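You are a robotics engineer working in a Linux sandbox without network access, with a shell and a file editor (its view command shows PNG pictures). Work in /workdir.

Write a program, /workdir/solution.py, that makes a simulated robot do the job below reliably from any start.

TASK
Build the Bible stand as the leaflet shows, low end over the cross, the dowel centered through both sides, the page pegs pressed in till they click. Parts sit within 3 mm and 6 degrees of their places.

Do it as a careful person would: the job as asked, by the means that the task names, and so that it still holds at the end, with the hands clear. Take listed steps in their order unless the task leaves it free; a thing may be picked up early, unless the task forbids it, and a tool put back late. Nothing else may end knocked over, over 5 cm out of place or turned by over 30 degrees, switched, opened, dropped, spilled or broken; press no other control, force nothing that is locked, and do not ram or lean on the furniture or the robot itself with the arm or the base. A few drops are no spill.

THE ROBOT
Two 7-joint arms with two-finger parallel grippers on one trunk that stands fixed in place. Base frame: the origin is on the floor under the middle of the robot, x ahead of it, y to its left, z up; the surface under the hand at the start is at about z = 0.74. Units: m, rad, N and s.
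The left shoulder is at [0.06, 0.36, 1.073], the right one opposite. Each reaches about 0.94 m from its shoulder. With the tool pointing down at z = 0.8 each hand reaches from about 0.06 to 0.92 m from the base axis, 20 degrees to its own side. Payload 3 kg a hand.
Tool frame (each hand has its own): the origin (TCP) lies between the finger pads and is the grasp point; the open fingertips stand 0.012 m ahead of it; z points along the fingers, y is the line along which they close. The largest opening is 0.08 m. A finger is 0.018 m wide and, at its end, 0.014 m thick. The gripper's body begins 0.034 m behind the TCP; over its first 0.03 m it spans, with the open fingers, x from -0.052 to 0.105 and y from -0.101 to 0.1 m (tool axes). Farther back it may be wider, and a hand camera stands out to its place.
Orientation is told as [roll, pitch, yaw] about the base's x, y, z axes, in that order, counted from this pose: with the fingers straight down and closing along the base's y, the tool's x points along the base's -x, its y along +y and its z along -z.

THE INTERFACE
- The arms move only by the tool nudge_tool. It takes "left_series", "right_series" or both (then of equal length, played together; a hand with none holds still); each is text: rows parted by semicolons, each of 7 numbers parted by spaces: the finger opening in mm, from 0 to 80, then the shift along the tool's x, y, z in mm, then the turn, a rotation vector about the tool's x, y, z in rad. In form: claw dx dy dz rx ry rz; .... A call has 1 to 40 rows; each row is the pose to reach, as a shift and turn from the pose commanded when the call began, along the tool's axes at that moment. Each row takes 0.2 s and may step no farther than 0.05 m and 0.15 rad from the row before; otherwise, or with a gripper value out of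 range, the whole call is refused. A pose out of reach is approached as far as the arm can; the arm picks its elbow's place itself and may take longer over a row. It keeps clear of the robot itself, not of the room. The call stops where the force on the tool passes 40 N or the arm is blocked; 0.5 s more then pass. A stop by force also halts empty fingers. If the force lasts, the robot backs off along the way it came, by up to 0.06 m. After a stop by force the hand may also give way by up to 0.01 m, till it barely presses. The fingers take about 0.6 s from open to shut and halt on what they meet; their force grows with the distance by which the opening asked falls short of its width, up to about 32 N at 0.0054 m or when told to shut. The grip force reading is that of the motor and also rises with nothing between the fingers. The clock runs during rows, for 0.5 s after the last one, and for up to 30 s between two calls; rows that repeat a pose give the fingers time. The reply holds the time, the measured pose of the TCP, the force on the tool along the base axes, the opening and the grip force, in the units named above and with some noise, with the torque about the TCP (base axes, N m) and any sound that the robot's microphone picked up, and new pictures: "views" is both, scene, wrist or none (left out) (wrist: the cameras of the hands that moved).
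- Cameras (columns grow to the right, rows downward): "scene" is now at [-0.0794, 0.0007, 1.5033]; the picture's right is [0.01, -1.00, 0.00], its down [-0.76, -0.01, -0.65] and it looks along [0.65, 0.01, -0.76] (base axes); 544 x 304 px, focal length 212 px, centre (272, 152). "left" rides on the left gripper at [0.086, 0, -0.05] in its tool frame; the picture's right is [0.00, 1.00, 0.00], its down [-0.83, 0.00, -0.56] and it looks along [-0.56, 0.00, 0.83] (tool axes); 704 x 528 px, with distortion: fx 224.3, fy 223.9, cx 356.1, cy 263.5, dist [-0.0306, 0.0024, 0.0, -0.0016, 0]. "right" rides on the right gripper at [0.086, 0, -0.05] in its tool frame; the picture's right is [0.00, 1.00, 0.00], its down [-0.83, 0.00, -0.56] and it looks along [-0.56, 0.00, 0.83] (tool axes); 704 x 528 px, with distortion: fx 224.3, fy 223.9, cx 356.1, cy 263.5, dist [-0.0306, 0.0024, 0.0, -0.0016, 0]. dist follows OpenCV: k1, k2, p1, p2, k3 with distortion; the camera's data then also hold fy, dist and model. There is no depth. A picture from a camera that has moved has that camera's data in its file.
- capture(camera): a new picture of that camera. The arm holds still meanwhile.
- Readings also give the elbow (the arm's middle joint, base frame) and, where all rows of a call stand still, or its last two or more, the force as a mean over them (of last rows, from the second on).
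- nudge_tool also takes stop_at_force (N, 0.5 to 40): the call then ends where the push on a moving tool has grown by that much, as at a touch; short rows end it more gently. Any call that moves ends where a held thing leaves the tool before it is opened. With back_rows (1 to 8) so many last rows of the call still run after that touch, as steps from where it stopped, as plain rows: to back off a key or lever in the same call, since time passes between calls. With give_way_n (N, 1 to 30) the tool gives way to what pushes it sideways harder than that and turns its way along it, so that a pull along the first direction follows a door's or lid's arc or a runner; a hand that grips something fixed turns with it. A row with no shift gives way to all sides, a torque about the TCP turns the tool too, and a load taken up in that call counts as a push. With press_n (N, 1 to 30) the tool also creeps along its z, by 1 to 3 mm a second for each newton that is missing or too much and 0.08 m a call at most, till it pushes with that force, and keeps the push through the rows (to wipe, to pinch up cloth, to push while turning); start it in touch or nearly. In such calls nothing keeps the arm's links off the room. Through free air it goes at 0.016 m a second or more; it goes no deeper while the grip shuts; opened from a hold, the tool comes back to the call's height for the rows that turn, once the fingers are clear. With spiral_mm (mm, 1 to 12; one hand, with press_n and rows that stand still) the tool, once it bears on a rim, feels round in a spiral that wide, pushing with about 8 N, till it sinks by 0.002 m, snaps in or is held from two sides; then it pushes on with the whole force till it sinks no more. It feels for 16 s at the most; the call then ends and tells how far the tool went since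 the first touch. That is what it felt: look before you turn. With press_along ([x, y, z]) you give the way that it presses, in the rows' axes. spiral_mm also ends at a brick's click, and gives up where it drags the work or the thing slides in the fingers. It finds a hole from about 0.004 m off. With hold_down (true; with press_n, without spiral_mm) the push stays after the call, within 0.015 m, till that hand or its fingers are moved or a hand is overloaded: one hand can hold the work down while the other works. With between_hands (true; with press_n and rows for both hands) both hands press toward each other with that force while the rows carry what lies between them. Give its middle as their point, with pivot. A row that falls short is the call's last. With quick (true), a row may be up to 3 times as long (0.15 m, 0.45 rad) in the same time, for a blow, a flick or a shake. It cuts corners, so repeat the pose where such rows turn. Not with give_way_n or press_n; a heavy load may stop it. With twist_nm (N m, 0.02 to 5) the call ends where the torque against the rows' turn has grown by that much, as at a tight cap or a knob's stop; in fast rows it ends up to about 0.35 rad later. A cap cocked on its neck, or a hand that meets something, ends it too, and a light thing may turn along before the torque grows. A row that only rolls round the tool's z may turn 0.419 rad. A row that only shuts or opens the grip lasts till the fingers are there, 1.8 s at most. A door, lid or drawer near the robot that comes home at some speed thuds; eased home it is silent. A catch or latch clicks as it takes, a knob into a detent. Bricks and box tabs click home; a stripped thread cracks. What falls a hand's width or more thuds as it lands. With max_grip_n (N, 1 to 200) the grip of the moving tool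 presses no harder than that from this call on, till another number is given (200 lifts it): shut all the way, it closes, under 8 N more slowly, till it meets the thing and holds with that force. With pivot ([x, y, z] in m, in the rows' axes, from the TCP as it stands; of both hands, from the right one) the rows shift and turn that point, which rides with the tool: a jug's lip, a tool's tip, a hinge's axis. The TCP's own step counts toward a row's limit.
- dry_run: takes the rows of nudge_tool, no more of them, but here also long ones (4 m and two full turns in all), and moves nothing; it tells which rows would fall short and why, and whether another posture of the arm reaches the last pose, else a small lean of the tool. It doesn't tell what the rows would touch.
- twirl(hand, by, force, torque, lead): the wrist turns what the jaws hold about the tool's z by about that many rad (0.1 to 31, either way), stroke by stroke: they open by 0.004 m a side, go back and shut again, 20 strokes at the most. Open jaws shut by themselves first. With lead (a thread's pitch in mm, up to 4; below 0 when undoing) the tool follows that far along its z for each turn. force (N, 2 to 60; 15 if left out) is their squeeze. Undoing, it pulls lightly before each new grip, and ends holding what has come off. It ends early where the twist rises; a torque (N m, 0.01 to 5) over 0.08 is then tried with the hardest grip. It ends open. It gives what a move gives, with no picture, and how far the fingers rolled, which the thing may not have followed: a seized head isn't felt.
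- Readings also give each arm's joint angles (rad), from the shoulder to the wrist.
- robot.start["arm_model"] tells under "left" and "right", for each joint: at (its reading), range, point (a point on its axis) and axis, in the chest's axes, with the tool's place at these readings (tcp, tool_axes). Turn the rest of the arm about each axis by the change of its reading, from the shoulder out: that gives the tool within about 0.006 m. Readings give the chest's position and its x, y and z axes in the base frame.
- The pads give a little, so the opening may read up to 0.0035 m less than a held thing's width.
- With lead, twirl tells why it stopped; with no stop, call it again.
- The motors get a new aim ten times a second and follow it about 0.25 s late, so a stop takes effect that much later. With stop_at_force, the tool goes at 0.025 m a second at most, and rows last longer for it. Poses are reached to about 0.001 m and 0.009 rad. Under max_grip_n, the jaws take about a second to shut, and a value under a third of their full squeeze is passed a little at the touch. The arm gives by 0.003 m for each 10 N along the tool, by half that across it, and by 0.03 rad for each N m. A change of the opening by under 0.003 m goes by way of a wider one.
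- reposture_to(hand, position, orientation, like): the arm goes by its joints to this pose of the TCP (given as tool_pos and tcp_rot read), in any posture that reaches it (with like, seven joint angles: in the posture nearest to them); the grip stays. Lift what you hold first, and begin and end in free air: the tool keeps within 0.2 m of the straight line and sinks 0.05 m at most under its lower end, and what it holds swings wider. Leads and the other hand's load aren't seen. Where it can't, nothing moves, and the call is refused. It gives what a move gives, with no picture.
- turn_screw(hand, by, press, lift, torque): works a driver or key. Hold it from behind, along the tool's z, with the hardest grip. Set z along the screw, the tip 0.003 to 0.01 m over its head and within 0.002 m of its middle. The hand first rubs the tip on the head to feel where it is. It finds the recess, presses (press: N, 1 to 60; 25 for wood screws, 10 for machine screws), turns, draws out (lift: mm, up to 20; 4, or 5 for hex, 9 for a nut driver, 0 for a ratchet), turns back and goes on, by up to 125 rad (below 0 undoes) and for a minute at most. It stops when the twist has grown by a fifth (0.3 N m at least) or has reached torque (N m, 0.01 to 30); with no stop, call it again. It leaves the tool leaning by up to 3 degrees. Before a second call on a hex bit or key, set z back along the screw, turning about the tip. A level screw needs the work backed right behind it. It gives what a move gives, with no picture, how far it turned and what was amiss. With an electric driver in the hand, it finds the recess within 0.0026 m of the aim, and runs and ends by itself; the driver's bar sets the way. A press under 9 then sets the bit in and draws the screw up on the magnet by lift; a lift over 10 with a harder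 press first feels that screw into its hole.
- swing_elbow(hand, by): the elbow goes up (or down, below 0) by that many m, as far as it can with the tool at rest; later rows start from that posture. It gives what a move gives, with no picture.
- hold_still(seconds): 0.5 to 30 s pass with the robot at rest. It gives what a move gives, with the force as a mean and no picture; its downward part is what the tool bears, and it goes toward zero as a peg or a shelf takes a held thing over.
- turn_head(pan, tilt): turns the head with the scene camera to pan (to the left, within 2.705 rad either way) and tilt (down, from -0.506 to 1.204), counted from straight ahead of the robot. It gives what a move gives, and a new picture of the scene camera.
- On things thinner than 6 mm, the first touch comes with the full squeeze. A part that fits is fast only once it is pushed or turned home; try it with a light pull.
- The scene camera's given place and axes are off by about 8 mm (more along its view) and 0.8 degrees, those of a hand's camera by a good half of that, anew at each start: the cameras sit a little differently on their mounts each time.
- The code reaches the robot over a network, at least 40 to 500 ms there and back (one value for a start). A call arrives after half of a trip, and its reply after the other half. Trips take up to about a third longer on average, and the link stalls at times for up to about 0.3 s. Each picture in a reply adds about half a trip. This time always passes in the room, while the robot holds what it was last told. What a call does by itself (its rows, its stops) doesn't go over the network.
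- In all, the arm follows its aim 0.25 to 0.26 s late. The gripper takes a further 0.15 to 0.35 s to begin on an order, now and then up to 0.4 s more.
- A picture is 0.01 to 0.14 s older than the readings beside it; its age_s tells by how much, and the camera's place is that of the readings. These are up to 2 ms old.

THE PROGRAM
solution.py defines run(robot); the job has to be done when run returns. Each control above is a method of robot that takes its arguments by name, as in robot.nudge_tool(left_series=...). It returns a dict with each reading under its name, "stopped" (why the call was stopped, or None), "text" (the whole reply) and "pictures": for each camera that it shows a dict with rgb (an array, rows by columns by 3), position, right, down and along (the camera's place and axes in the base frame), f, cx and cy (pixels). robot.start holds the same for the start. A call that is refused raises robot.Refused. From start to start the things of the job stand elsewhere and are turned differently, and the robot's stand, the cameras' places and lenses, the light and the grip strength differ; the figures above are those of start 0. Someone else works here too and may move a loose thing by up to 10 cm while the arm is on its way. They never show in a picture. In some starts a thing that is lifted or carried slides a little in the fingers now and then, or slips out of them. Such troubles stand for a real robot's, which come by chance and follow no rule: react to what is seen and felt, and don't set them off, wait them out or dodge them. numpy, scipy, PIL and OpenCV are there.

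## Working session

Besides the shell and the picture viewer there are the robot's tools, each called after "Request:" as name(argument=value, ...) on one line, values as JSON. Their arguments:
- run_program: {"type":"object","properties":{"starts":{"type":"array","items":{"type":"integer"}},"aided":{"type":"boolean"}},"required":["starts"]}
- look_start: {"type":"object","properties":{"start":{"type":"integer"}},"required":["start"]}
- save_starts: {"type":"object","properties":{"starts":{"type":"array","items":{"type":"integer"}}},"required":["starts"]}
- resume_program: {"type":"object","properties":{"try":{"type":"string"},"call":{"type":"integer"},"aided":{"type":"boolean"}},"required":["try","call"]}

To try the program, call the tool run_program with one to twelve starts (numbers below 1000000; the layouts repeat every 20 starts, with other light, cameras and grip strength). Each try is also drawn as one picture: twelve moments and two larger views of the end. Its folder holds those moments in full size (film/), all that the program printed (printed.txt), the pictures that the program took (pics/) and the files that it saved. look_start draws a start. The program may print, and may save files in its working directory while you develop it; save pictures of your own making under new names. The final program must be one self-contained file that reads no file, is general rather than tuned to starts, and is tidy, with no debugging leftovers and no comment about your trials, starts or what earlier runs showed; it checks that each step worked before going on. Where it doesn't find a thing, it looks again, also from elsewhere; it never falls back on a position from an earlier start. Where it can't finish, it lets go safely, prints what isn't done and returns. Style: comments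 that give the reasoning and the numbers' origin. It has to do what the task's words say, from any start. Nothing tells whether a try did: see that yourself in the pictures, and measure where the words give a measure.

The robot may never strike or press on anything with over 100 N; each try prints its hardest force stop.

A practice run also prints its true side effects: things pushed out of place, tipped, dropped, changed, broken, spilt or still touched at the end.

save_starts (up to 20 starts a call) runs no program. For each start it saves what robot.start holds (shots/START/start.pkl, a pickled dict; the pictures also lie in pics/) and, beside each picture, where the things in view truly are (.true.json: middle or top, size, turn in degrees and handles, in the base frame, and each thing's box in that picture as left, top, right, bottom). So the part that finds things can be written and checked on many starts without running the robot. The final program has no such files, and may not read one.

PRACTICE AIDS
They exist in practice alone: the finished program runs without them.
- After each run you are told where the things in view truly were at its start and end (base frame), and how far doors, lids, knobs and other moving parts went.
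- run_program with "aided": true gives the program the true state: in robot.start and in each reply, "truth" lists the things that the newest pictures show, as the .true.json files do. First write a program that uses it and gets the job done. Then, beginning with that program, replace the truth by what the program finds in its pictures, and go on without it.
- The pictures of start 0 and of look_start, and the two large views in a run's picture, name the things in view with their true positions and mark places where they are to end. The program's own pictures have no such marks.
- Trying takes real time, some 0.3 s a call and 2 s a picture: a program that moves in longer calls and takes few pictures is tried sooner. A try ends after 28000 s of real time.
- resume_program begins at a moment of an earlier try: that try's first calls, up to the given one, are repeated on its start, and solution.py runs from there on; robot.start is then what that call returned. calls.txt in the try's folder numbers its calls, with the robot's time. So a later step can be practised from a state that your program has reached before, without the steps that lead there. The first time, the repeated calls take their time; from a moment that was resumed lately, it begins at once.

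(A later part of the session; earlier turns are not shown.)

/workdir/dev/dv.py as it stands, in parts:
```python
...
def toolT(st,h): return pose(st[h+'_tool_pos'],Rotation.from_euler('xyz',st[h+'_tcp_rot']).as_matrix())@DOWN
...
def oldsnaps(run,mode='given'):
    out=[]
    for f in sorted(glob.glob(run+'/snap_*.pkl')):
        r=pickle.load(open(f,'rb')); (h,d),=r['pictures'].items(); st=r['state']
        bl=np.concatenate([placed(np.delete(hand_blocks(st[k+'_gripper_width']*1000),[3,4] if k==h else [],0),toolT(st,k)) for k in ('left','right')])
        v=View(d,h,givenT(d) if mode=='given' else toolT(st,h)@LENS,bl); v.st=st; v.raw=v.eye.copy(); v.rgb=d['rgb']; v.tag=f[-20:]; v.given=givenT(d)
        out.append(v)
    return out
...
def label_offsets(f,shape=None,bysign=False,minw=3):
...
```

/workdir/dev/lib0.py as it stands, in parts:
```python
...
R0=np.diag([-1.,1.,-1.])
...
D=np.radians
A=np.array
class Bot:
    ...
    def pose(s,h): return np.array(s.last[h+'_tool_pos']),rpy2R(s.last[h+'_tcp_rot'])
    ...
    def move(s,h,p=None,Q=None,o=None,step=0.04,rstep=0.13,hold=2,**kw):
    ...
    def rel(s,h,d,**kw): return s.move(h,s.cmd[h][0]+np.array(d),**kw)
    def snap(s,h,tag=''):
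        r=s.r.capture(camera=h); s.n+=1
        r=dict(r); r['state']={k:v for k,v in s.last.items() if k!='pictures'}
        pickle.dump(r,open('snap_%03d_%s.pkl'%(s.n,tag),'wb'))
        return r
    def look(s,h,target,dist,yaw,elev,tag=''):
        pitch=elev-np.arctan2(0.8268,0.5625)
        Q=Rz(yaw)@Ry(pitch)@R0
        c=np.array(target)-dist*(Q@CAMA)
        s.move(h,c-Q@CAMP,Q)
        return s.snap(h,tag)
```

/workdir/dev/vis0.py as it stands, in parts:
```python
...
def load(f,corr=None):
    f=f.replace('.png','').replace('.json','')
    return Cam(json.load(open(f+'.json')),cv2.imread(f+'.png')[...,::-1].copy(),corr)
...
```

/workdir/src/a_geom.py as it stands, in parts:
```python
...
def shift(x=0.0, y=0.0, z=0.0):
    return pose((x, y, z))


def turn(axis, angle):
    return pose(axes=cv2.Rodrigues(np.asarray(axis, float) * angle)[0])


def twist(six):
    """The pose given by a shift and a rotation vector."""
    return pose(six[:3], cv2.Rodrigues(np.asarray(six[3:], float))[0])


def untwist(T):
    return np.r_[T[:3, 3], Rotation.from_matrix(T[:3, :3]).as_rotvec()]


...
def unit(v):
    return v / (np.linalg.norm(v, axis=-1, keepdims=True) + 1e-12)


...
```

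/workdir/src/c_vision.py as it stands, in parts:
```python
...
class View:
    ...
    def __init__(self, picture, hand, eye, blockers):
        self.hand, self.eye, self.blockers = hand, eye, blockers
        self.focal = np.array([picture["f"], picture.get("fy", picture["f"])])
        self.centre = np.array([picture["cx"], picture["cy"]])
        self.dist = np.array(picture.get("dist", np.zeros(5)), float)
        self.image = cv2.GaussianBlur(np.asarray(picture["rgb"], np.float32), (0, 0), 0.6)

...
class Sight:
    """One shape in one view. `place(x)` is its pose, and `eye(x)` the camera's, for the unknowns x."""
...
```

View /workdir/dev/a.png

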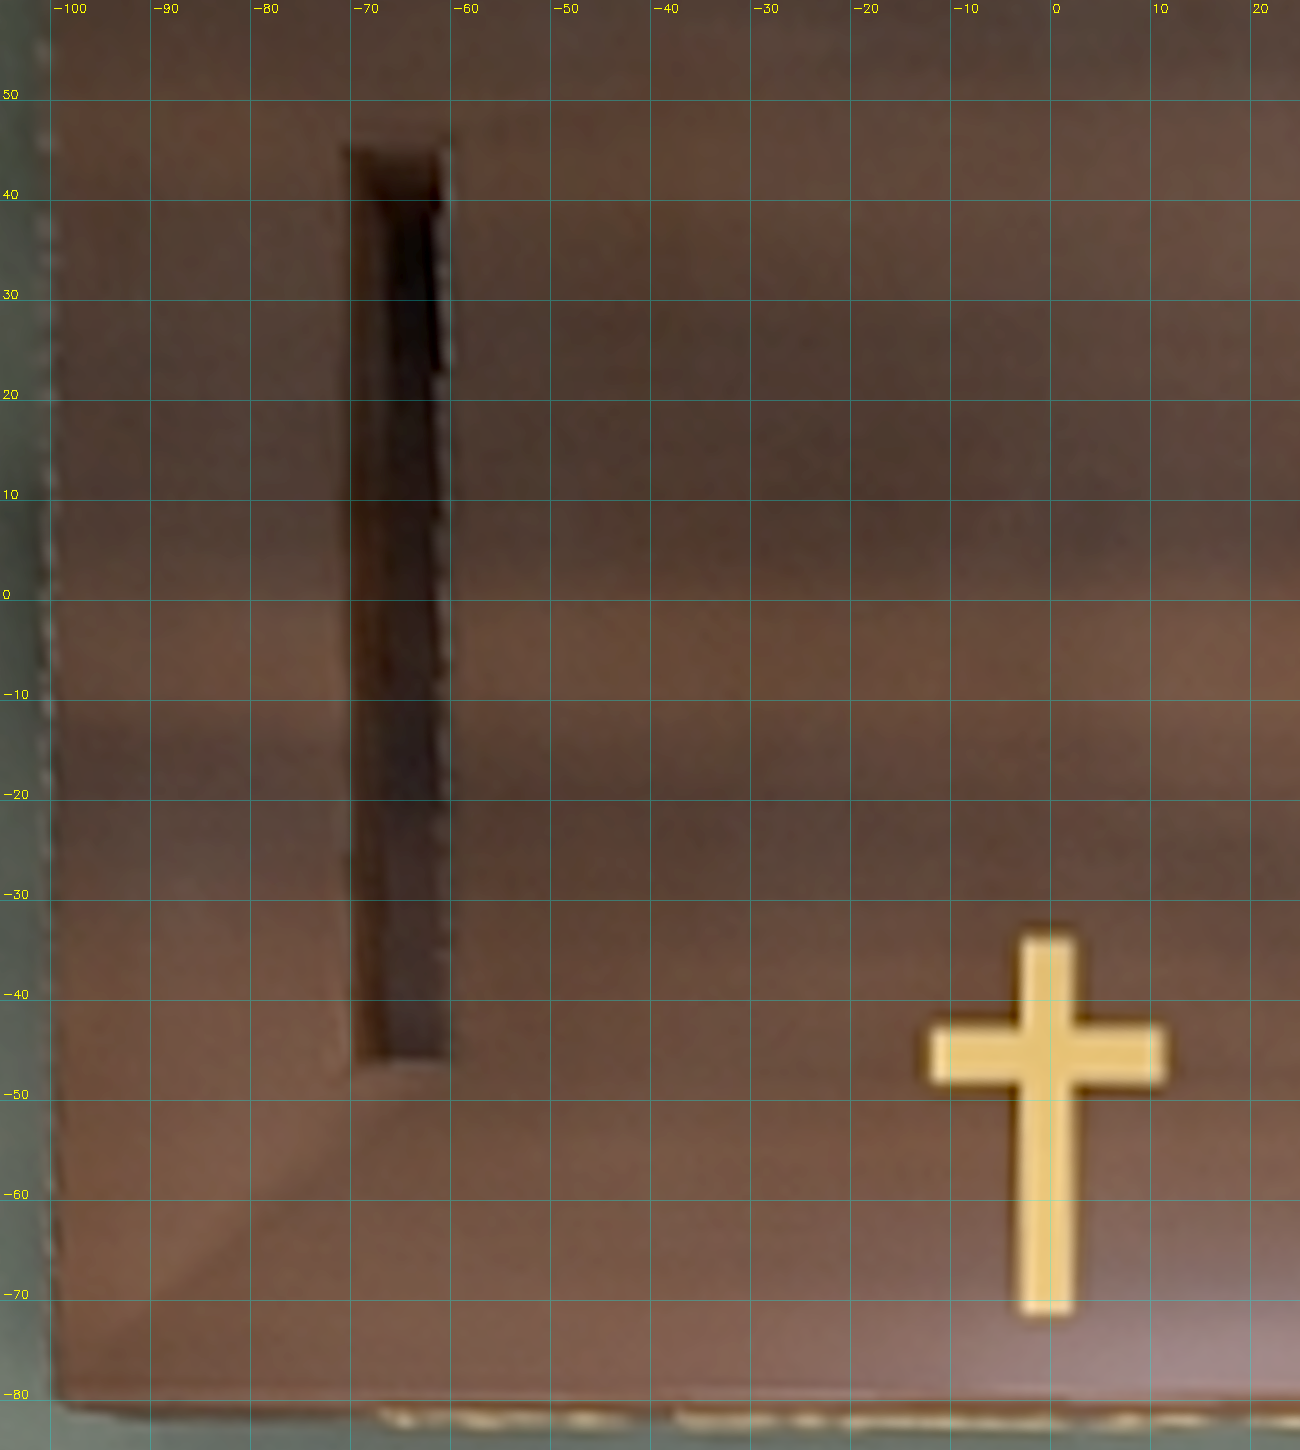

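```bash
cd /workdir; cat > dev/e3.py <<'E'
def run(robot):
    b=Bot(robot)
    P=[0.62,-0.007,0.76]
    for h,s,park in (('right',1,('left',[0.40,0.42,1.10])),('left',-1,('right',[0.40,-0.42,1.10]))):
        b.move(park[0],park[1],R0)
        for tg,yaw,el,d in (([.55,0,.76],0,80,.36),(P,0,55,.34),(P,0,40,.2),(P,0,80,.16),([.6,-.1*s,.76],0,75,.25),([.6,.1*s,.76],0,75,.25),(P,45,60,.30),(P,90,45,.30),(P,90,80,.17),(P,110,70,.3),(P,-45,65,.28),(P,-75,70,.2),([.5,0,.76],0,70,.2)):
            b.look(h,tg,d,D(yaw*s),D(el),'cal')
    # fine positioning
    for tgt in ([.6,.1,.9],[.55,.15,.85],[.62,.12,.86]):
        tgt=A(tgt); b.move('left',tgt,R0)
        for i in range(5):
            p,Q=b.pose('left'); pc,Qc=b.cmd['left']
            b.move('left',pc+tgt-p,R0@Q.T@Qc,hold=0); p,Q=b.pose('left')
            print('     resid',np.round((p-tgt)*1000,2),np.round(1000*Rot.from_matrix(Q@R0.T).as_rotvec(),1))
    for i in range(6):
        b.rel('left',[0.0002,0.0002,-0.0002],hold=0); print('     at',b.pose('left')[0])
    b.move('left',[.636,.125,.85],R0,o=0); b.move('left',[.636,.125,.765])
    for i in range(6):
        r=b.rel('left',[0,-.004,0],step=.002,hold=3); 
    r=b.snap('left','push'); print([t for t in r['truth'] if 'plinth' in t['name']]); print(b.last['text'])
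    b.rel('left',[0,.005,0]); b.rel('left',[0,0,.1])
E
cat dev/lib0.py dev/e3.py > solution.py; python3 -c "
import pickle
print([pickle.load(open(f'shots/{s}/start.pkl','rb'))['pictures']['scene']['f'] for s in range(20)],[pickle.load(open(f'shots/{s}/start.pkl','rb'))['pictures']['left']['f'] for s in range(20)])"
```

```text
[211.8, 186.1, 238.5, 235.5, 212.8, 199.9, 195.4, 199.3, 200.9, 249.2, 199.6, 184.1, 234.5, 225.7, 235.8, 236.5, 243.0, 218.6, 181.6, 234.0] [224.3, 224.3, 224.3, 224.3, 224.3, 224.3, 224.3, 224.3, 224.3, 224.3, 224.3, 224.3, 224.3, 224.3, 224.3, 224.3, 224.3, 224.3, 224.3, 224.3]
```

Request:
run_program(starts=[0], aided=true)

```text
start 0: the program ran to its end; ended at 123 s after 89 calls; force stops 0; side effects: none; picture: runs/005_start0/film.png
truly, at the start (base frame, m): stand plinth middle [0.636, -0.007, 0.751], turned -89.0 degrees; sloped stand side middle [0.553, -0.158, 0.815], turned -76.0 degrees; sloped stand side middle [0.562, -0.195, 0.815], turned -76.0 degrees; notched rail middle [0.602, 0.19, 0.76], turned -1.0 degrees; notched rail middle [0.603, 0.224, 0.76], turned -1.0 degrees; notched rail middle [0.603, 0.258, 0.76], turned -1.0 degrees; book ledge middle [0.604, 0.292, 0.772], turned -1.0 degrees; long dowel middle [0.497, 0.074, 0.757], turned -89.0 degrees; page peg middle [0.437, 0.0, 0.757], turned -53.0 degrees; page peg middle [0.442, 0.129, 0.757], turned 55.0 degrees; side holder middle [0.558, -0.177, 0.748], turned 14.0 degrees; orange highlighter barrel middle [0.565, -0.383, 0.783], turned -78.0 degrees; green highlighter barrel middle [0.507, -0.383, 0.783], turned -99.0 degrees; rail holder middle [0.603, 0.241, 0.746], turned -1.0 degrees; purple highlighter barrel middle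 [0.623, -0.383, 0.783], turned -84.0 degrees; blue highlighter barrel middle [0.681, -0.383, 0.783], turned -87.0 degrees
truly, at the end (base frame, m): stand plinth middle [0.635, -0.012, 0.751], turned -89.0 degrees; sloped stand side middle [0.553, -0.158, 0.815], turned -76.0 degrees; sloped stand side middle [0.562, -0.195, 0.815], turned -76.0 degrees; notched rail middle [0.602, 0.19, 0.76], turned -1.0 degrees; notched rail middle [0.603, 0.224, 0.76], turned -1.0 degrees; notched rail middle [0.603, 0.258, 0.76], turned -1.0 degrees; book ledge middle [0.604, 0.292, 0.772], turned -1.0 degrees; long dowel middle [0.497, 0.074, 0.757], turned -89.0 degrees; page peg middle [0.437, 0.0, 0.757], turned -53.0 degrees; page peg middle [0.442, 0.129, 0.757], turned 55.0 degrees; rail holder middle [0.603, 0.241, 0.746], turned -1.0 degrees; bible stand leaflet middle [0.84, 0.063, 0.873], turned -88.0 degrees; dowel rest middle [0.498, 0.017, 0.748], turned -89.0 degrees; side holder middle [0.558, -0.177, 0.748], turned 14.0 degrees; green highlighter barrel middle [0.507, -0.383, 0.783], turned -99.0 degrees; blue ink cartridge middle [0.512, -0.495, 0.782], turned -90.0 degrees
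truly, parts that move: light switch rocker turns from -7 (shut) to 7 (open) degrees: 7 at the start, 7 to 7 on the way, 7 at the end
0.859 ] err [-0.5 -0.3  0.7] [-0.003 -0.002 -0.005] F [0.0, -0.1, -0.1] w 0.0802 0.1 t 103.9  
     at [0.6207 0.1212 0.8597]
move left [0.6214 0.1217 0.8588] err [ 0.4 -0.6  1. ] [-0.003 -0.002 -0.005] F [-0.7, 0.3, 0.0] w 0.0802 0.1 t 104.8  
     at [0.6218 0.1211 0.8598]
move left [0.636 0.125 0.85 ] err [ 0.  -1.   0.2] [ 0.003  0.003 -0.005] F [-0.3, 0.2, -0.1] w 0.0001 25.2 t 106.6  
move left [0.636 0.125 0.765] err [ 0.9 -0.4  0.2] [ 0.003  0.003 -0.005] F [-0.3, 0.8, -0.2] w 0.0001 24.6 t 108.3  
move left [0.636 0.121 0.765] err [ 0.6 -0.2  0.2] [ 0.003  0.003 -0.005] F [-0.2, -0.2, 0.5] w 0.0001 25.5 t 110.2  
move left [0.636 0.117 0.765] err [-0.1 -0.1 -0.3] [ 0.003  0.003 -0.005] F [-0.6, -0.1, 0.0] w 0.0001 24.8 t 112.1  
move left [0.636 0.113 0.765] err [0.  0.2 0. ] [ 0.003  0.003 -0.005] F [0.5, -0.9, 0.7] w 0.0001 25.1 t 114.1  
move left [0.636 0.109 0.765] err [ 0.3 -0.3  0.1] [ 0.003  0.003 -0.005] F [0.0, -0.8, 0.0] w 0.0001 24.9 t 116.0  
move left [0.636 0.105 0.765] err [0.1 0.6 0.1] [ 0.003  0.003 -0.004] F [-0.1, 1.9, 0.5] w 0.0001 25.1 t 117.9  
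move left [0.636 0.101 0.765] err [-0.9  0.2  1.3] [ 0.003  0.003 -0.005] F [-1.1, 0.5, -1.7] w 0.0001 24.9 t 119.8  
[{'name': 'stand plinth', 'centre': [0.635, -0.012, 0.751], 'size': [0.2, 0.16, 0.022], 'yaw': -89.0, 'tilt': 0, 'foot_top_z': [0.74, 0.762]}]
t: 119.8
left_tool_pos: [0.6351, 0.1012, 0.7663]
left_tcp_rot: [0.003, 0.003, -0.005]
left_wrist_force: [-1.1, 0.5, -1.7]
left_mean force: [-0.36, 1.42, -0.64]
left_ft_torque: [0.01, 0.01, 0.01]
left_gripper_width: 0.0001
left_gripper_force: 24.9
left_joint angles: [0.312, 0.726, 0.11, 1.862, -0.14, 0.567, 0.51]
left_elbow: [0.3171, 0.2681, 1.2556]
right_tool_pos: [0.4021, -0.4199, 1.0997]
right_tcp_rot: [-0.002, 0.002, 0.003]
right_wrist_force: [0.0, -0.6, -0.2]
right_mean force: [-0.06, 0.05, -0.16]
right_ft_torque: [-0.03, 0.0, -0.03]
right_gripper_width: 0.08
right_gripper_force: 0.1
right_joint angles: [-0.028, -0.661, -0.127, 2.609, -0.086, 1.194, -0.101]
right_elbow: [-0.0686, -0.3662, 1.3722]
left joints allow a turn about the tool's z of: [4.712, -2.269]
chest position: [0.0001, -0.0001, 1.0728]
chest axes: [[1.0, 0.0, 0.0], [0.0, 1.0, 0.0], [0.0, 0.0, 1.0]]
head pan, tilt: [0.009, 0.857]
move left [0.636 0.106 0.765] err [-0.5 -0.3  0.4] [ 0.003  0.003 -0.005] F [-0.1, -0.3, -0.5] w 0.0001 24.6 t 121.4  
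move left [0.636 0.106 0.865] err [ 0.6 -1.  -0.4] [ 0.003  0.003 -0.005] F [0.4, 0.0, 0.1] w 0.0001 25.1 t 123.2
```

```bash
cd /workdir; grep -E "resid|  at |stopped" runs/005_start0/printed.txt; grep move runs/005_start0/printed.txt | sed -n '29,47p' | cut -c1-120; cat > dev/t4.py <<'E'
from dv import *
from scipy.optimize import least_squares
sift=cv2.SIFT_create(contrastThreshold=0.015,enable_precise_upscale=True)
S=oldsnaps('runs/005_start0','read')
for h in ('right','left'):
    V=[v for v in S if v.hand==h][:13]; F=[]
    for v in V:
        m=np.full(v.rgb.shape[:2],255,np.uint8); m[425:]=0; m[320:,130:285]=0; m[320:,415:570]=0
        k,d=sift.detectAndCompute(cv2.cvtColor(v.rgb,cv2.COLOR_RGB2GRAY),m); F.append((np.array([a.pt for a in k]),d))
    M=[]
    for i in range(len(V)):
        for j in range(i):
            g=np.array([(a.queryIdx,a.trainIdx) for a,b in cv2.BFMatcher().knnMatch(F[i][1],F[j][1],k=2) if a.distance<0.75*b.distance])
            if len(g)>5: M.append([i,j,F[i][0][g[:,0]],F[j][0][g[:,1]]])
    def rays(v,uv,intr):
        K=np.array([[v.focal[0]*(1+intr[0]),0,v.centre[0]+intr[2]*224],[0,v.focal[1]*(1+intr[1]),v.centre[1]+intr[3]*224],[0,0,1]])
        if not len(uv): return np.zeros((0,3))
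        n=cv2.undistortPointsIter(uv[:,None],K,v.dist+np.r_[intr[4],0,0,0,0],None,None,(3,20,1e-9))[:,0]; return unit(np.c_[n,np.ones(len(n))])
    def res(c,mode,split=False):
        E=[(v.raw if mode=='read' else v.given)@twist(c[:6]) for v in V]; intr=np.r_[c[6:],np.zeros(5)]; out=[]
        for i,j,a,b in M:
            ra,rb=rays(V[i],a,intr)@E[i][:3,:3].T,rays(V[j],b,intr)@E[j][:3,:3].T; t=E[i][:3,3]-E[j][:3,3]
            na=np.cross(t,rb); nb=np.cross(t,ra)
            out.append(224*np.sum(ra*na,1)/np.sqrt(np.sum(na*na,1)+np.sum(nb*nb,1)+1e-12))
        return out if split else np.concatenate(out)
    c=np.zeros(6)
    for th in (6,2,1.2):
        for m,r in zip(M,res(c,'read',True)):
            k=np.abs(r)<th; m[2]=m[2][k]; m[3]=m[3][k]
        c=least_squares(res,c,loss='cauchy',f_scale=.4,x_scale=.01,args=('read',)).x
    for mode in ('read','given'):
        for n in (0,5):
            o=least_squares(res,np.r_[c,np.zeros(n)],loss='cauchy',f_scale=.4,x_scale=.01,args=(mode,))
            print(h,mode,len(o.fun),'med %.4f'%np.median(np.abs(o.fun)),o.x*1e3,np.sqrt(np.diag(np.linalg.inv(o.jac.T@o.jac)))*300)
    P0=shift(.636,-.007,.762)@turn(Z,.9*DEG)
    for mode in ('read','given'):
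        sights=[Sight(v,PLINTH,lambda x:P0@twist(x[:6]),eye=lambda x,v=v:(v.raw if mode=='read' else v.given)@twist(c+x[6:])) for v in V]
        f=Fit(sights,[.002,.002,.002,.0003,.0003,.01]+[.002]*3+[.005]*3)
        print(' edge',mode,h,'sup %.3f rms %.3f'%(f.support,np.sqrt(np.average(f.miss**2,weights=f.weight))),f.count,f.x[:6]*1e3,(f.x[6:]+c)*1e3)
        if mode=='read' and h=='left': label_offsets(f,bysign=True)
E
python3 dev/t4.py
```

```text
     resid [ 0.4 -0.9 -0.4] [ 5. -5.  3.]
     resid [-0.5  0.5 -0.7] [-3.  4.  4.]
     resid [ 1.2 -0.8  0.5] [-3. -5. -5.]
     resid [ 0.3 -0.7  0.6] [5. 4. 4.]
     resid [-0.5  0.8 -0.9] [-0. -2. -2.]
     resid [ 0.5  0.1 -0.3] [ 2. -0. -2.]
     resid [-0.5  0.  -0.3] [ 0.  0. -2.]
     resid [-0.6  0.   0.7] [2. 0. 7.]
     resid [ 0.4  0.  -0.3] [-9.  0. -2.]
     resid [ 0.4 -0.1 -0.3] [ 2. -0. -2.]
     resid [ 0.1 -0.8  0.9] [ 0.  0. -2.]
     resid [ 0.1  0.3 -0.8] [ 2. -0. -2.]
     resid [ 1.2 -1.6  0.9] [-5. -2.  4.]
     resid [-0.8  0.6  0.4] [3. 0. 3.]
     resid [0.  0.3 0.6] [-5.  0. -7.]
     at [0.62   0.1203 0.8606]
     at [0.62   0.1203 0.8606]
     at [0.6203 0.1211 0.8605]
     at [0.6209 0.1212 0.8597]
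     at [0.6207 0.1212 0.8597]
     at [0.6218 0.1211 0.8598]
move left [0.6 0.1 0.9] err [-0.5  1.5  1.4] [-0.003  0.003 -0.005] F [-0.2, 0.0, -0.1] w 0.0802 0.0 t 82.3  
move left [0.6005 0.0985 0.8986] err [-0.1  0.6  1. ] [ 0.002 -0.002 -0.002] F [0.2, 0.3, 0.6] w 0.0802 0.0 t 83.2  
move left [0.6001 0.0994 0.899 ] err [-0.6  1.1  0.3] [-0.001  0.002  0.002] F [-0.7, -0.2, 0.7] w 0.0802 0.1 t 84.1  
move left [0.6006 0.0989 0.8997] err [0.6 0.3 0.8] [-0.004 -0.003 -0.003] F [-0.3, 0.4, 0.1] w 0.0802 0.0 t 85.0  
move left [0.5994 0.0997 0.8992] err [ 0.9 -0.4  1.4] [0.001 0.001 0.001] F [-0.1, -0.2, 0.1] w 0.0802 0.1 t 86.0  
move left [0.5991 0.1004 0.8986] err [0.4 0.4 0.5] [ 0.001 -0.001 -0.001] F [-0.6, 0.9, -0.1] w 0.0802 0.0 t 86.9  
move left [0.55 0.15 0.85] err [0.3 0.  0.7] [ 0.     0.    -0.002] F [-1.2, 0.2, 0.5] w 0.0802 0.1 t 88.6  
move left [0.5497 0.15   0.8493] err [0.8 0.1 0.4] [ 0.002 -0.    -0.004] F [0.4, 0.4, 0.1] w 0.0802 0.0 t 89.5  
move left [0.5492 0.1499 0.8496] err [0.3 0.1 0.1] [ 0.002 -0.    -0.006] F [0.0, -0.5, 0.7] w 0.0802 0.1 t 90.5  
move left [0.5497 0.1499 0.8499] err [-0.3  0.1  0.8] [0.004 0.    0.001] F [0.1, -0.3, 0.8] w 0.0802 0.0 t 91.4  
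move left [0.5503 0.1499 0.8492] err [0.1 0.1 0.5] [-0.005  0.    -0.001] F [-0.6, -0.8, 0.0] w 0.0802 0.1 t 92.3  
move left [0.5499 0.1499 0.8495] err [0.5 0.  0.2] [-0.003  0.    -0.003] F [0.7, 1.1, 0.1] w 0.0802 0.0 t 93.2  
move left [0.62 0.12 0.86] err [-0.8  1.  -1.4] [ 0.002 -0.    -0.002] F [-0.3, 0.1, 0.0] w 0.0802 0.1 t 94.8  
move left [0.6208 0.119  0.8614] err [-0.7  0.2 -0.5] [ 0.002 -0.    -0.004] F [0.2, -0.3, 0.2] w 0.0802 0.2 t 95.7  
move left [0.6207 0.1198 0.8605] err [-0.6  0.5 -1.3] [ 0.004  0.    -0.006] F [0.0, -0.8, -0.3] w 0.0802 0.0 t 96.6  
move left [0.6206 0.1195 0.8613] err [ 0.6 -1.1 -0.4] [-0.001 -0.002 -0.002] F [0.1, -0.8, -0.2] w 0.0802 0.0 t 97.5  
move left [0.6194 0.1211 0.8604] err [-0.2 -0.5  0. ] [ 0.002 -0.002  0.001] F [-0.5, 0.6, -0.5] w 0.0802 0.0 t 98.4  
move left [0.6202 0.1205 0.86  ] err [-0.2 -0.2  0.6] [-0.003 -0.002 -0.006] F [-0.3, -0.8, 0.4] w 0.0802 0.1 t 99.3  
move left [0.6204 0.1207 0.8598] err [-0.4 -0.4  0.8] [-0.003 -0.002 -0.005] F [-0.5, -0.4, -0.8] w 0.0802 0.1 t 100.2  
right read 3354 med 0.1793 [  0.94  -0.94  -7.16 -10.88   1.39   0.2 ] [0.05 0.06 0.12 0.18 0.17 0.23]
right read 3354 med 0.1774 [ 0.85 -0.93 -7.22 -9.18  0.5   0.47 -0.64 -0.92 -1.37 -1.95  0.58] [0.06 0.07 0.17 0.44 0.29 0.24 0.58 0.56 0.35 0.55 0.33]
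right given 3354 med 0.1704 [  0.79  -1.06  -6.58 -10.8    2.05  -0.35] [0.06 0.06 0.12 0.17 0.18 0.23]
right given 3354 med 0.1616 [ 0.61 -1.06 -6.8  -9.03  0.47  0.05  0.28 -0.05 -2.46 -2.24  0.35] [0.06 0.07 0.17 0.44 0.29 0.24 0.58 0.57 0.35 0.54 0.32]
 edge read right sup 0.668 rms 0.385 7771 [-0.29 -0.52 -0.55 -0.01  0.32 -6.15] [  1.17  -0.63  -8.   -10.17   0.83   2.3 ]
 edge given right sup 0.672 rms 0.380 7772 [-1.12 -1.71 -0.52  0.13  0.27 -3.58] [  0.9   -0.92  -7.48 -10.79   1.82  -0.54]
left read 2327 med 0.1758 [ 3.68 -4.37 -6.34 -2.52 -0.26  6.61] [0.06 0.07 0.13 0.21 0.19 0.28]
left read 2327 med 0.1719 [ 3.58 -4.31 -6.66 -2.64 -1.68  7.1   1.74  1.32 -2.02  0.16  0.27] [0.06 0.06 0.17 0.51 0.34 0.29 0.6  0.55 0.41 0.62 0.38]
left given 2327 med 0.1781 [ 3.48 -4.19 -5.94 -2.05  0.3   6.89] [0.06 0.05 0.13 0.16 0.2  0.29]
left given 2327 med 0.1703 [ 3.34 -4.29 -6.    0.22 -1.47  7.38 -0.31 -0.49 -2.51 -3.01  0.84] [0.07 0.09 0.18 0.53 0.36 0.3  0.62 0.62 0.44 0.66 0.38]
 edge read left sup 0.711 rms 0.380 7772 [-0.28 -0.42 -0.5   0.15  0.4  -1.2 ] [ 3.59 -3.97 -7.68 -1.53 -0.12  6.26]
  c0-          n= 324 w=0.69 at [-80.   -47.83 -22.  ] off [0.41 0.   1.93] sd [0.23 1.   0.55]
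  c0+          n= 330 w=0.67 at [-80.  50. -22.] off [0.55 0.   1.96] sd [0.2  1.   0.51]
  e2-          n= 483 w=0.87 at [  -1.26 -100.      0.  ] off [-0.    0.22 -0.42] sd [1.   0.11 0.18]
  e2+          n= 493 w=0.83 at [  0.25 100.     0.  ] off [ 0.   -0.1  -0.24] sd [1.   0.08 0.16]
  c2-          n= 780 w=0.89 at [ 80.   -48.14   0.  ] off [-0.19  0.   -0.17] sd [0.13 1.   0.16]
  c2+          n= 792 w=0.89 at [80.   49.92  0.  ] off [ 0.33 -0.01 -0.38] sd [0.12 1.   0.16]
  e3-          n=  26 w=0.81 at [ -80.   -100.     -9.98] off [ 0.33  0.54 -0.  ] sd [0.59 0.64 1.  ]
  c3-          n= 871 w=0.90 at [-80.   -49.25   0.  ] off [ 0.12 -0.    0.1 ] sd [0.04 1.   0.1 ]
  c3+          n= 855 w=0.90 at [-80.    49.83   0.  ] off [-0.09  0.   -0.54] sd [0.04 1.   0.11]
  slot-65_0-   n= 388 w=0.94 at [ -0.22 -70.1    0.  ] off [-0.   -0.25  0.26] sd [1.   0.1  0.21]
  slot-65_1-   n=  38 w=0.93 at [ 45.6  -64.91   0.  ] off [ 0.17  0.   -0.36] sd [0.37 1.   0.6 ]
  slot-65_2-   n= 390 w=0.91 at [  0.  -59.9   0. ] off [-0.   -0.44  0.06] sd [1.   0.1  0.21]
  slot-65_3-   n=  39 w=0.91 at [-45.6 -65.    0. ] off [-0.42 -0.    0.12] sd [0.22 1.   0.48]
  slot+65_0+   n= 390 w=0.89 at [-0.  59.9  0. ] off [-0.    0.32  0.77] sd [1.   0.07 0.19]
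  slot+65_1+   n=  37 w=0.94 at [45.6 64.9  0. ] off [ 0.18 -0.    0.  ] sd [0.35 1.   0.55]
  slot+65_2+   n= 387 w=0.93 at [-0.32 70.1   0.  ] off [-0.    0.03  0.15] sd [1.   0.07 0.18]
  slot+65_3+   n=  39 w=0.93 at [-45.6  65.    0. ] off [-0.35 -0.    0.32] sd [0.2  1.   0.46]
  cross0+      n= 208 w=0.97 at [-59.25   2.6    0.  ] off [-0.    0.14  0.91] sd [1.   0.08 0.26]
  cross1+      n=  78 w=0.97 at [-47.5   7.3   0. ] off [-0.07  0.    0.77] sd [0.14 1.   0.35]
  cross2+      n=  39 w=0.96 at [-44.9  12.    0. ] off [-0.   -0.22  0.68] sd [1.   0.18 0.53]
  cross3+      n=  78 w=0.97 at [-42.3   7.3   0. ] off [-0.16 -0.    0.83] sd [0.14 1.   0.35]
  cross4+      n=  78 w=0.97 at [-37.65   2.6    0.  ] off [-0.    0.14  0.7 ] sd [1.   0.13 0.41]
  cross5+      n=  13 w=0.95 at [-33.    1.1   0. ] off [-0.41 -0.    0.32] sd [0.35 1.   0.68]
  cross5-      n=  26 w=0.95 at [-33.    -0.55   0.  ] off [-0.46 -0.    0.44] sd [0.26 1.   0.55]
  cross6-      n=  78 w=0.97 at [-37.65  -2.6    0.  ] off [-0.    0.17  0.78] sd [1.   0.13 0.41]
  cross7-      n=  78 w=0.97 at [-42.3  -7.3   0. ] off [-0.17 -0.    0.81] sd [0.14 1.   0.35]
  cross8-      n=  39 w=0.95 at [-44.9 -12.    0. ] off [-0.    0.45  0.61] sd [1.   0.19 0.55]
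  cross9-      n=  78 w=0.98 at [-47.5  -7.3   0. ] off [-0.09  0.    0.75] sd [0.14 1.   0.34]
  cross10-     n= 208 w=0.97 at [-59.25  -2.6    0.  ] off [-0.    0.16  0.94] sd [1.   0.08 0.26]
  cross11-     n=  26 w=0.96 at [-71.    -0.55   0.  ] off [0.1  0.   0.64] sd [0.21 1.   0.51]
  cross11+     n=  13 w=0.96 at [-71.    1.1   0. ] off [0.11 0.   0.51] sd [0.3  1.   0.65]
  e3+          n=  24 w=0.85 at [-80. 100. -11.] off [ 0.42 -0.4   0.  ] sd [0.59 0.57 1.  ]
  e0+          n=  40 w=0.62 at [ -0. 100. -22.] off [ 0.   -1.27  0.65] sd [1.  0.5 0.9]
  e1+          n=   6 w=0.74 at [ 80. 100. -11.] off [-0.59 -0.44  0.  ] sd [0.71 0.85 1.  ]
 edge given left sup 0.704 rms 0.383 7783 [-0.23  0.27 -1.19  0.3   0.43 -2.54] [ 3.46 -4.17 -7.07 -1.83  0.29  7.32]
```

```bash
cd /workdir; sed -i 's/        self.centre = np.array(\[picture\["cx"\], picture\["cy"\]\])/        self.centre = np.array([picture["cx"], picture["cy"]]) - 0.5     # given from the corner of a pixel/' src/c_vision.py
cat > dev/t5.py <<'E'
from dv import *
from scipy.optimize import least_squares
S=oldsnaps('runs/005_start0','read')+oldsnaps('runs/004_start0','read')
st=pickle.load(open('shots/0/start.pkl','rb'))
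def fk(h,q):
    m=st['arm_model'][h]; T=shift(*st['chest position'])
    for a,p,q0,qi in zip(m['axis'],m['point'],m['at'],q): T=T@pose(p)@turn(unit(np.array(a)),qi-q0)@pose(-np.array(p))
    return T@pose(m['tcp'],np.array(m['tool_axes']).T)
for h in ('left','right'):
    V=[v for v in S if v.hand==h and np.linalg.norm(v.st[h+'_wrist_force'])<3]
    W=np.r_[1,1,1,.2,.2,.2]*1e3
    def r1(x): return np.array([untwist(inv(v.given)@twist(x[:6])@v.raw@twist(x[6:12]))*W for v in V])
    def r2(x): return np.array([untwist(inv(v.given)@fk(h,np.array(v.st[h+'_joint angles'])+x[:7])@inv(fk(h,v.st[h+'_joint angles']))@v.raw@twist(x[7:13]))*W for v in V])
    for r,n in ((r1,12),(r2,13)):
        o=least_squares(lambda x:np.r_[r(x).ravel(),x*30],np.zeros(n)); print(h,n,o.x*1e3,'rms',r(o.x).std(0)/W*1e3)
    print('fk vs read',np.array([untwist(inv(toolT(v.st,h))@fk(h,v.st[h+'_joint angles'])) for v in V]).std(0)*1e3)
E
python3 dev/t5.py; python3 dev/t4.py | grep -E "^right|^left|edge"
```

```text
left 12 [-0.09  1.09 -0.51  0.38  0.09 -0.25 -0.01  0.05 -0.45  0.32  0.25  0.25] rms [0.14 0.14 0.22 0.51 0.59 0.77]
left 13 [-0.47 -0.08 -0.41  0.95 -0.42 -0.56 -0.5   0.06 -0.04 -0.25  0.24  0.06  0.38] rms [0.15 0.19 0.25 0.47 0.6  0.78]
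fk vs read [0.39 0.35 0.43 1.08 1.08 1.35]
right 12 [-0.87 -0.81 -0.    0.44  0.01 -0.33 -0.04  0.14 -0.53 -0.17  0.    0.16] rms [0.2  0.21 0.19 0.69 0.53 0.71]
right 13 [-2.83 -1.05  1.33  3.07  0.55  0.12 -0.27 -0.23  0.02 -1.06 -1.51  0.42 -0.74] rms [0.44 0.41 0.27 1.22 1.53 0.98]
fk vs read [0.36 0.44 0.37 1.11 1.15 1.2 ]
right read 3348 med 0.1751 [ 0.79 -1.01 -7.28 -9.33 -0.05  0.56] [0.05 0.06 0.12 0.18 0.18 0.23]
right read 3348 med 0.1770 [ 0.84 -0.93 -7.25 -9.17  0.46  0.49 -0.56 -0.83  0.78  0.24  0.61] [0.06 0.07 0.17 0.44 0.29 0.24 0.58 0.56 0.35 0.55 0.33]
right given 3348 med 0.1623 [ 0.63 -1.12 -6.71 -9.22  0.62  0.  ] [0.05 0.06 0.12 0.17 0.18 0.23]
right given 3348 med 0.1615 [ 0.61 -1.07 -6.83 -9.02  0.42  0.07  0.35  0.02 -0.3  -0.05  0.37] [0.06 0.07 0.17 0.44 0.29 0.24 0.58 0.57 0.35 0.54 0.32]
 edge read right sup 0.668 rms 0.386 7771 [-0.3  -0.52 -0.51 -0.09  0.38 -6.83] [ 1.16 -0.63 -8.07 -8.1  -1.13  2.99]
 edge given right sup 0.674 rms 0.379 7771 [-1.13 -1.74 -0.46  0.07  0.3  -4.89] [ 0.87 -0.91 -7.54 -8.75 -0.11  0.61]
left read 2324 med 0.1723 [ 3.57 -4.42 -6.32 -0.93 -1.88  7.07] [0.06 0.05 0.13 0.16 0.19 0.28]
left read 2324 med 0.1705 [ 3.58 -4.32 -6.62 -2.6  -1.71  7.08  1.64  1.25  0.21  2.29  0.23] [0.06 0.06 0.17 0.51 0.34 0.29 0.6  0.55 0.41 0.62 0.38]
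left given 2324 med 0.1719 [ 3.36 -4.31 -5.91 -0.58 -1.29  7.3 ] [0.06 0.07 0.13 0.21 0.21 0.28]
left given 2324 med 0.1695 [ 3.35 -4.32 -5.99  0.23 -1.5   7.37 -0.34 -0.46 -0.3  -0.92  0.81] [0.07 0.09 0.18 0.53 0.36 0.3  0.62 0.62 0.44 0.66 0.38]
 edge read left sup 0.708 rms 0.383 7775 [-0.3  -0.49 -0.42  0.1   0.38 -2.82] [ 3.58 -3.94 -7.77  0.48 -2.17  7.86]
 edge given left sup 0.706 rms 0.383 7781 [-0.24  0.24 -1.16  0.24  0.5  -3.57] [ 3.42 -4.19 -7.14  0.13 -1.63  8.36]
```

```bash
cd /workdir; cat > dev/e4.py <<'E'
def run(robot):
    b=Bot(robot); h='left'
    b.move(h,[.55,.15,.92],R0)
    def seq(name,rows):
        p0,Q0=b.pose(h); out=[]; tot=np.zeros(6)
        for r in rows:
            b.last=robot.nudge_tool(left_series='; '.join('80 '+' '.join('%.5f'%v for v in q) for q in np.atleast_2d(r)),views='none'); tot+=np.atleast_2d(r)[-1]
            p,Q=b.pose(h); out.append(np.r_[tot*[1,1,1,1e3,1e3,1e3],Q0.T@(p-p0)*1000,1000*Rot.from_matrix(Q0.T@Q).as_rotvec()])
        print(name)
        for o in out: print('   cmd',' '.join('%5.1f'%v for v in o[:6]),' got',' '.join('%5.1f'%v for v in o[6:]))
    e=np.eye(6)
    seq('zero',[e[0]*0]*4)
    seq('x',[e[0]*.2]*14+[e[0]*-.2]*14)
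    seq('rz',[e[5]*.002]*12+[e[5]*-.002]*12)
    seq('z',[e[2]*2.3]*8+[e[2]*-2.3]*8)
    seq('cycle',[A([e[0]*20,e[0]*0,e[0]*0]),A([e[1]*20,e[0]*0,e[0]*0]),A([e[2]*20,e[0]*0,e[0]*0]),A([e[0]*-20,e[0]*0,e[0]*0]),A([e[3]*.1,e[0]*0,e[0]*0]),A([e[3]*-.1,e[0]*0,e[0]*0])])
E
cat dev/lib0.py dev/e4.py > solution.py
```

```text
(no output)
```

Request:
run_program(starts=[0], aided=true)

```text
start 0: the program ran to its end; ended at 76 s after 79 calls; force stops 0; side effects: none; picture: runs/006_start0/film.png
truly, at the start (base frame, m): stand plinth middle [0.636, -0.007, 0.751], turned -89.0 degrees; sloped stand side middle [0.553, -0.158, 0.815], turned -76.0 degrees; sloped stand side middle [0.562, -0.195, 0.815], turned -76.0 degrees; notched rail middle [0.602, 0.19, 0.76], turned -1.0 degrees; notched rail middle [0.603, 0.224, 0.76], turned -1.0 degrees; notched rail middle [0.603, 0.258, 0.76], turned -1.0 degrees; book ledge middle [0.604, 0.292, 0.772], turned -1.0 degrees; long dowel middle [0.497, 0.074, 0.757], turned -89.0 degrees; page peg middle [0.437, 0.0, 0.757], turned -53.0 degrees; page peg middle [0.442, 0.129, 0.757], turned 55.0 degrees; side holder middle [0.558, -0.177, 0.748], turned 14.0 degrees; orange highlighter barrel middle [0.565, -0.383, 0.783], turned -78.0 degrees; green highlighter barrel middle [0.507, -0.383, 0.783], turned -99.0 degrees; rail holder middle [0.603, 0.241, 0.746], turned -1.0 degrees; purple highlighter barrel middle [0.623, -0.383, 0.783], turned -84.0 degrees; blue highlighter barrel middle [0.681, -0.383, 0.783], turned -87.0 degrees
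truly, at the end (base frame, m): stand plinth middle [0.636, -0.007, 0.751], turned -89.0 degrees; sloped stand side middle [0.553, -0.158, 0.815], turned -76.0 degrees; sloped stand side middle [0.562, -0.195, 0.815], turned -76.0 degrees; notched rail middle [0.602, 0.19, 0.76], turned -1.0 degrees; notched rail middle [0.603, 0.224, 0.76], turned -1.0 degrees; notched rail middle [0.603, 0.258, 0.76], turned -1.0 degrees; book ledge middle [0.604, 0.292, 0.772], turned -1.0 degrees; long dowel middle [0.497, 0.074, 0.757], turned -89.0 degrees; page peg middle [0.437, 0.0, 0.757], turned -53.0 degrees; page peg middle [0.442, 0.129, 0.757], turned 55.0 degrees; rail holder middle [0.603, 0.241, 0.746], turned -1.0 degrees; dowel rest middle [0.498, 0.017, 0.748], turned -89.0 degrees; side holder middle [0.558, -0.177, 0.748], turned 14.0 degrees; bible stand leaflet middle [0.84, 0.063, 0.873], turned -88.0 degrees; orange highlighter barrel middle [0.565, -0.383, 0.783], turned -78.0 degrees; green highlighter barrel middle [0.507, -0.383, 0.783], turned -99.0 degrees
.0   0.0  14.0  got   0.9  -0.1   0.2   0.0   0.0  17.0
   cmd   0.0   0.0   0.0   0.0   0.0  12.0  got   0.3  -0.1  -0.4   0.0   0.0  16.0
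   cmd   0.0   0.0   0.0   0.0   0.0  10.0  got   0.4  -0.3  -0.4   0.0   0.0   9.0
   cmd   0.0   0.0   0.0   0.0   0.0   8.0  got   0.6  -0.4   0.6   0.0   0.0   9.0
   cmd   0.0   0.0   0.0   0.0   0.0   6.0  got   0.7  -0.4   0.5   0.0   0.0   9.0
   cmd   0.0   0.0   0.0   0.0   0.0   4.0  got   0.7  -0.4   0.5   0.0   0.0   9.0
   cmd   0.0   0.0   0.0   0.0   0.0   2.0  got   0.7  -0.4   0.5   0.0   0.0   9.0
   cmd   0.0   0.0   0.0   0.0   0.0   0.0  got   0.7  -0.4   0.5   0.0   0.0  -2.0
z
   cmd   0.0   0.0   2.3   0.0   0.0   0.0  got  -0.3   0.2   2.3   0.0   0.0   2.0
   cmd   0.0   0.0   4.6   0.0   0.0   0.0  got  -0.3   0.3   4.8   0.0   0.0   2.0
   cmd   0.0   0.0   6.9   0.0   0.0   0.0  got  -0.2   0.1   6.9   0.0   0.0   2.0
   cmd   0.0   0.0   9.2   0.0   0.0   0.0  got  -0.5   0.1   9.3   0.0   0.0   2.0
   cmd   0.0   0.0  11.5   0.0   0.0   0.0  got  -0.3  -0.1  11.5   0.0   0.0   2.0
   cmd   0.0   0.0  13.8   0.0   0.0   0.0  got  -0.4   1.1  14.9   0.0   0.0   0.0
   cmd   0.0   0.0  16.1   0.0   0.0   0.0  got  -0.2   1.0  17.0   0.0   0.0   2.0
   cmd   0.0   0.0  18.4   0.0   0.0   0.0  got  -0.4   0.6  19.5   0.0   0.0   2.0
   cmd   0.0   0.0  16.1   0.0   0.0   0.0  got  -0.6   0.6  16.9   0.0   0.0   2.0
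   cmd   0.0   0.0  13.8   0.0   0.0   0.0  got  -0.5   0.5  14.4   0.0   0.0   2.0
   cmd   0.0   0.0  11.5   0.0   0.0   0.0  got  -0.5  -0.8  12.1   0.0   0.0   2.0
   cmd   0.0   0.0   9.2   0.0   0.0   0.0  got  -0.4   0.4   9.2   0.0   0.0   0.0
   cmd   0.0   0.0   6.9   0.0   0.0   0.0  got  -1.6   0.4   6.8   0.0   0.0   0.0
   cmd   0.0   0.0   4.6   0.0   0.0   0.0  got  -1.6   0.1   4.5   0.0   0.0   2.0
   cmd   0.0   0.0   2.3   0.0   0.0   0.0  got  -0.4   0.1   2.4   0.0   0.0   2.0
   cmd   0.0   0.0   0.0   0.0   0.0   0.0  got  -0.5   0.1   0.2   0.0   0.0   2.0
cycle
   cmd   0.0   0.0   0.0   0.0   0.0   0.0  got  -0.8   0.3  -0.7   0.0   0.0   0.0
   cmd   0.0   0.0   0.0   0.0   0.0   0.0  got   1.1   0.7   0.0   0.0   0.0   0.0
   cmd   0.0   0.0   0.0   0.0   0.0   0.0  got  -0.1   0.4  -2.2   0.0   0.0   0.0
   cmd   0.0   0.0   0.0   0.0   0.0   0.0  got   0.5  -0.5  -0.9   0.0  -2.0   0.0
   cmd   0.0   0.0   0.0   0.0   0.0   0.0  got   0.2   0.2  -0.7   4.0   0.0   0.0
   cmd   0.0   0.0   0.0   0.0   0.0   0.0  got   0.6   0.0   0.0   2.0   2.0  -2.0
```

```bash
cd /workdir; cat runs/006_start0/printed.txt | head -52
```

```text
move left [0.55 0.15 0.92] err [ 1.1 -2.5  1.7] [0.    0.    0.002] F [0.5, -0.3, 0.2] w 0.0802 0.1 t 1.9  
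zero
   cmd   0.0   0.0   0.0   0.0   0.0   0.0  got   0.1   0.0   0.0   0.0   0.0   0.0
   cmd   0.0   0.0   0.0   0.0   0.0   0.0  got   0.1   0.0   0.0   0.0   0.0   0.0
   cmd   0.0   0.0   0.0   0.0   0.0   0.0  got   0.1   0.0   0.0   0.0   0.0   0.0
   cmd   0.0   0.0   0.0   0.0   0.0   0.0  got   0.1   0.0   0.0   0.0   0.0   0.0
x
   cmd   0.2   0.0   0.0   0.0   0.0   0.0  got   0.5   0.8   0.4  -0.0  -2.0   0.0
   cmd   0.4   0.0   0.0   0.0   0.0   0.0  got   0.7   0.5   0.6   0.0   0.0   2.0
   cmd   0.6   0.0   0.0   0.0   0.0   0.0  got   0.6   1.6   1.6   0.0   0.0   2.0
   cmd   0.8   0.0   0.0   0.0   0.0   0.0  got   0.6   1.5   1.5   0.0   0.0   2.0
   cmd   1.0   0.0   0.0   0.0   0.0   0.0  got   1.9   1.3   1.3   0.0   0.0   2.0
   cmd   1.2   0.0   0.0   0.0   0.0   0.0  got   1.8   1.4   1.4   0.0   0.0   0.0
   cmd   1.4   0.0   0.0   0.0   0.0   0.0  got   1.7   2.5   1.6   0.0   0.0   0.0
   cmd   1.6   0.0   0.0   0.0   0.0   0.0  got   1.7   2.4   1.6   0.0   0.0   2.0
   cmd   1.8   0.0   0.0   0.0   0.0   0.0  got   2.6   2.4   1.5   0.0   0.0   0.0
   cmd   2.0   0.0   0.0   0.0   0.0   0.0  got   3.3   2.5   2.1   0.0   0.0   0.0
   cmd   2.2   0.0   0.0   0.0   0.0   0.0  got   2.4   2.4   1.5   0.0   0.0   2.0
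   cmd   2.4   0.0   0.0   0.0   0.0   0.0  got   3.3   2.3   1.7   0.0   0.0   2.0
   cmd   2.6   0.0   0.0   0.0   0.0   0.0  got   3.2   2.3   1.7   0.0   0.0   2.0
   cmd   2.8   0.0   0.0   0.0   0.0   0.0  got   3.2   2.3   1.7   0.0   0.0   2.0
   cmd   2.6   0.0   0.0   0.0   0.0   0.0  got   3.2   2.3   1.7   0.0   0.0   2.0
   cmd   2.4   0.0   0.0   0.0   0.0   0.0  got   3.2   2.4   1.7   0.0   0.0   0.0
   cmd   2.2   0.0   0.0   0.0   0.0   0.0  got   3.2   2.4   1.7   0.0   0.0   0.0
   cmd   2.0   0.0   0.0   0.0   0.0   0.0  got   3.2   2.4   1.7   0.0   0.0   0.0
   cmd   1.8   0.0   0.0   0.0   0.0   0.0  got   3.2   2.4   1.7   0.0   0.0   2.0
   cmd   1.6   0.0   0.0   0.0   0.0   0.0  got   2.2   2.5   1.5   0.0   0.0   2.0
   cmd   1.4   0.0   0.0   0.0   0.0   0.0  got   2.3   2.4   1.6   0.0   0.0   2.0
   cmd   1.2   0.0   0.0   0.0   0.0   0.0  got   2.3   2.4   1.6   0.0   0.0   2.0
   cmd   1.0   0.0   0.0   0.0   0.0   0.0  got   2.3   2.4   1.6   0.0   0.0   0.0
   cmd   0.8   0.0   0.0   0.0   0.0   0.0  got   1.0   2.6   0.6   0.0   0.0   2.0
   cmd   0.6   0.0   0.0   0.0   0.0   0.0  got   1.7   2.4   0.9   0.0   0.0   0.0
   cmd   0.4   0.0   0.0   0.0   0.0   0.0  got   1.7   2.4   0.8   0.0   0.0   0.0
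   cmd   0.2   0.0   0.0   0.0   0.0   0.0  got   0.7   2.5   0.9   0.0   0.0   2.0
   cmd   0.0   0.0   0.0   0.0   0.0   0.0  got   0.7   2.4   0.9   0.0   0.0   2.0
rz
   cmd   0.0   0.0   0.0   0.0   0.0   2.0  got   0.0   0.0   0.0   0.0   0.0   0.0
   cmd   0.0   0.0   0.0   0.0   0.0   4.0  got   0.0   0.0   0.5   0.0   0.0   9.0
   cmd   0.0   0.0   0.0   0.0   0.0   6.0  got  -0.1  -0.1   0.3   0.0   0.0   9.0
   cmd   0.0   0.0   0.0   0.0   0.0   8.0  got  -0.1  -0.1   0.4   0.0   0.0   7.0
   cmd   0.0   0.0   0.0   0.0   0.0  10.0  got  -0.1  -0.1   0.4   0.0   0.0   7.0
   cmd   0.0   0.0   0.0   0.0   0.0  12.0  got  -0.1  -0.1   0.4   0.0   0.0   7.0
   cmd   0.0   0.0   0.0   0.0   0.0  14.0  got  -0.1   0.0   0.4   0.0   0.0  16.0
   cmd   0.0   0.0   0.0   0.0   0.0  16.0  got  -0.1  -0.1   0.4   0.0   0.0  17.0
   cmd   0.0   0.0   0.0   0.0   0.0  18.0  got  -0.1  -0.1   0.3   0.0   0.0  16.0
   cmd   0.0   0.0   0.0   0.0   0.0  20.0  got  -0.3  -0.2   1.5   0.0   0.0  17.0
   cmd   0.0   0.0   0.0   0.0   0.0  22.0  got  -0.3  -0.1   1.4   0.0   0.0  26.0
   cmd   0.0   0.0   0.0   0.0   0.0  24.0  got  -0.2   0.1   0.3   0.0   0.0  24.0
   cmd   0.0   0.0   0.0   0.0   0.0  22.0  got  -0.2   0.1   0.4   0.0   0.0  24.0
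   cmd   0.0   0.0   0.0   0.0   0.0  20.0  got   0.9  -0.1   0.3   0.0   0.0  24.0
   cmd   0.0   0.0   0.0   0.0   0.0  18.0  got   0.9  -0.2   0.2   0.0   0.0  17.0
   cmd   0.0   0.0   0.0   0.0   0.0  16.0  got   0.9  -0.1   0.2   0.0   0.0  17.0
```

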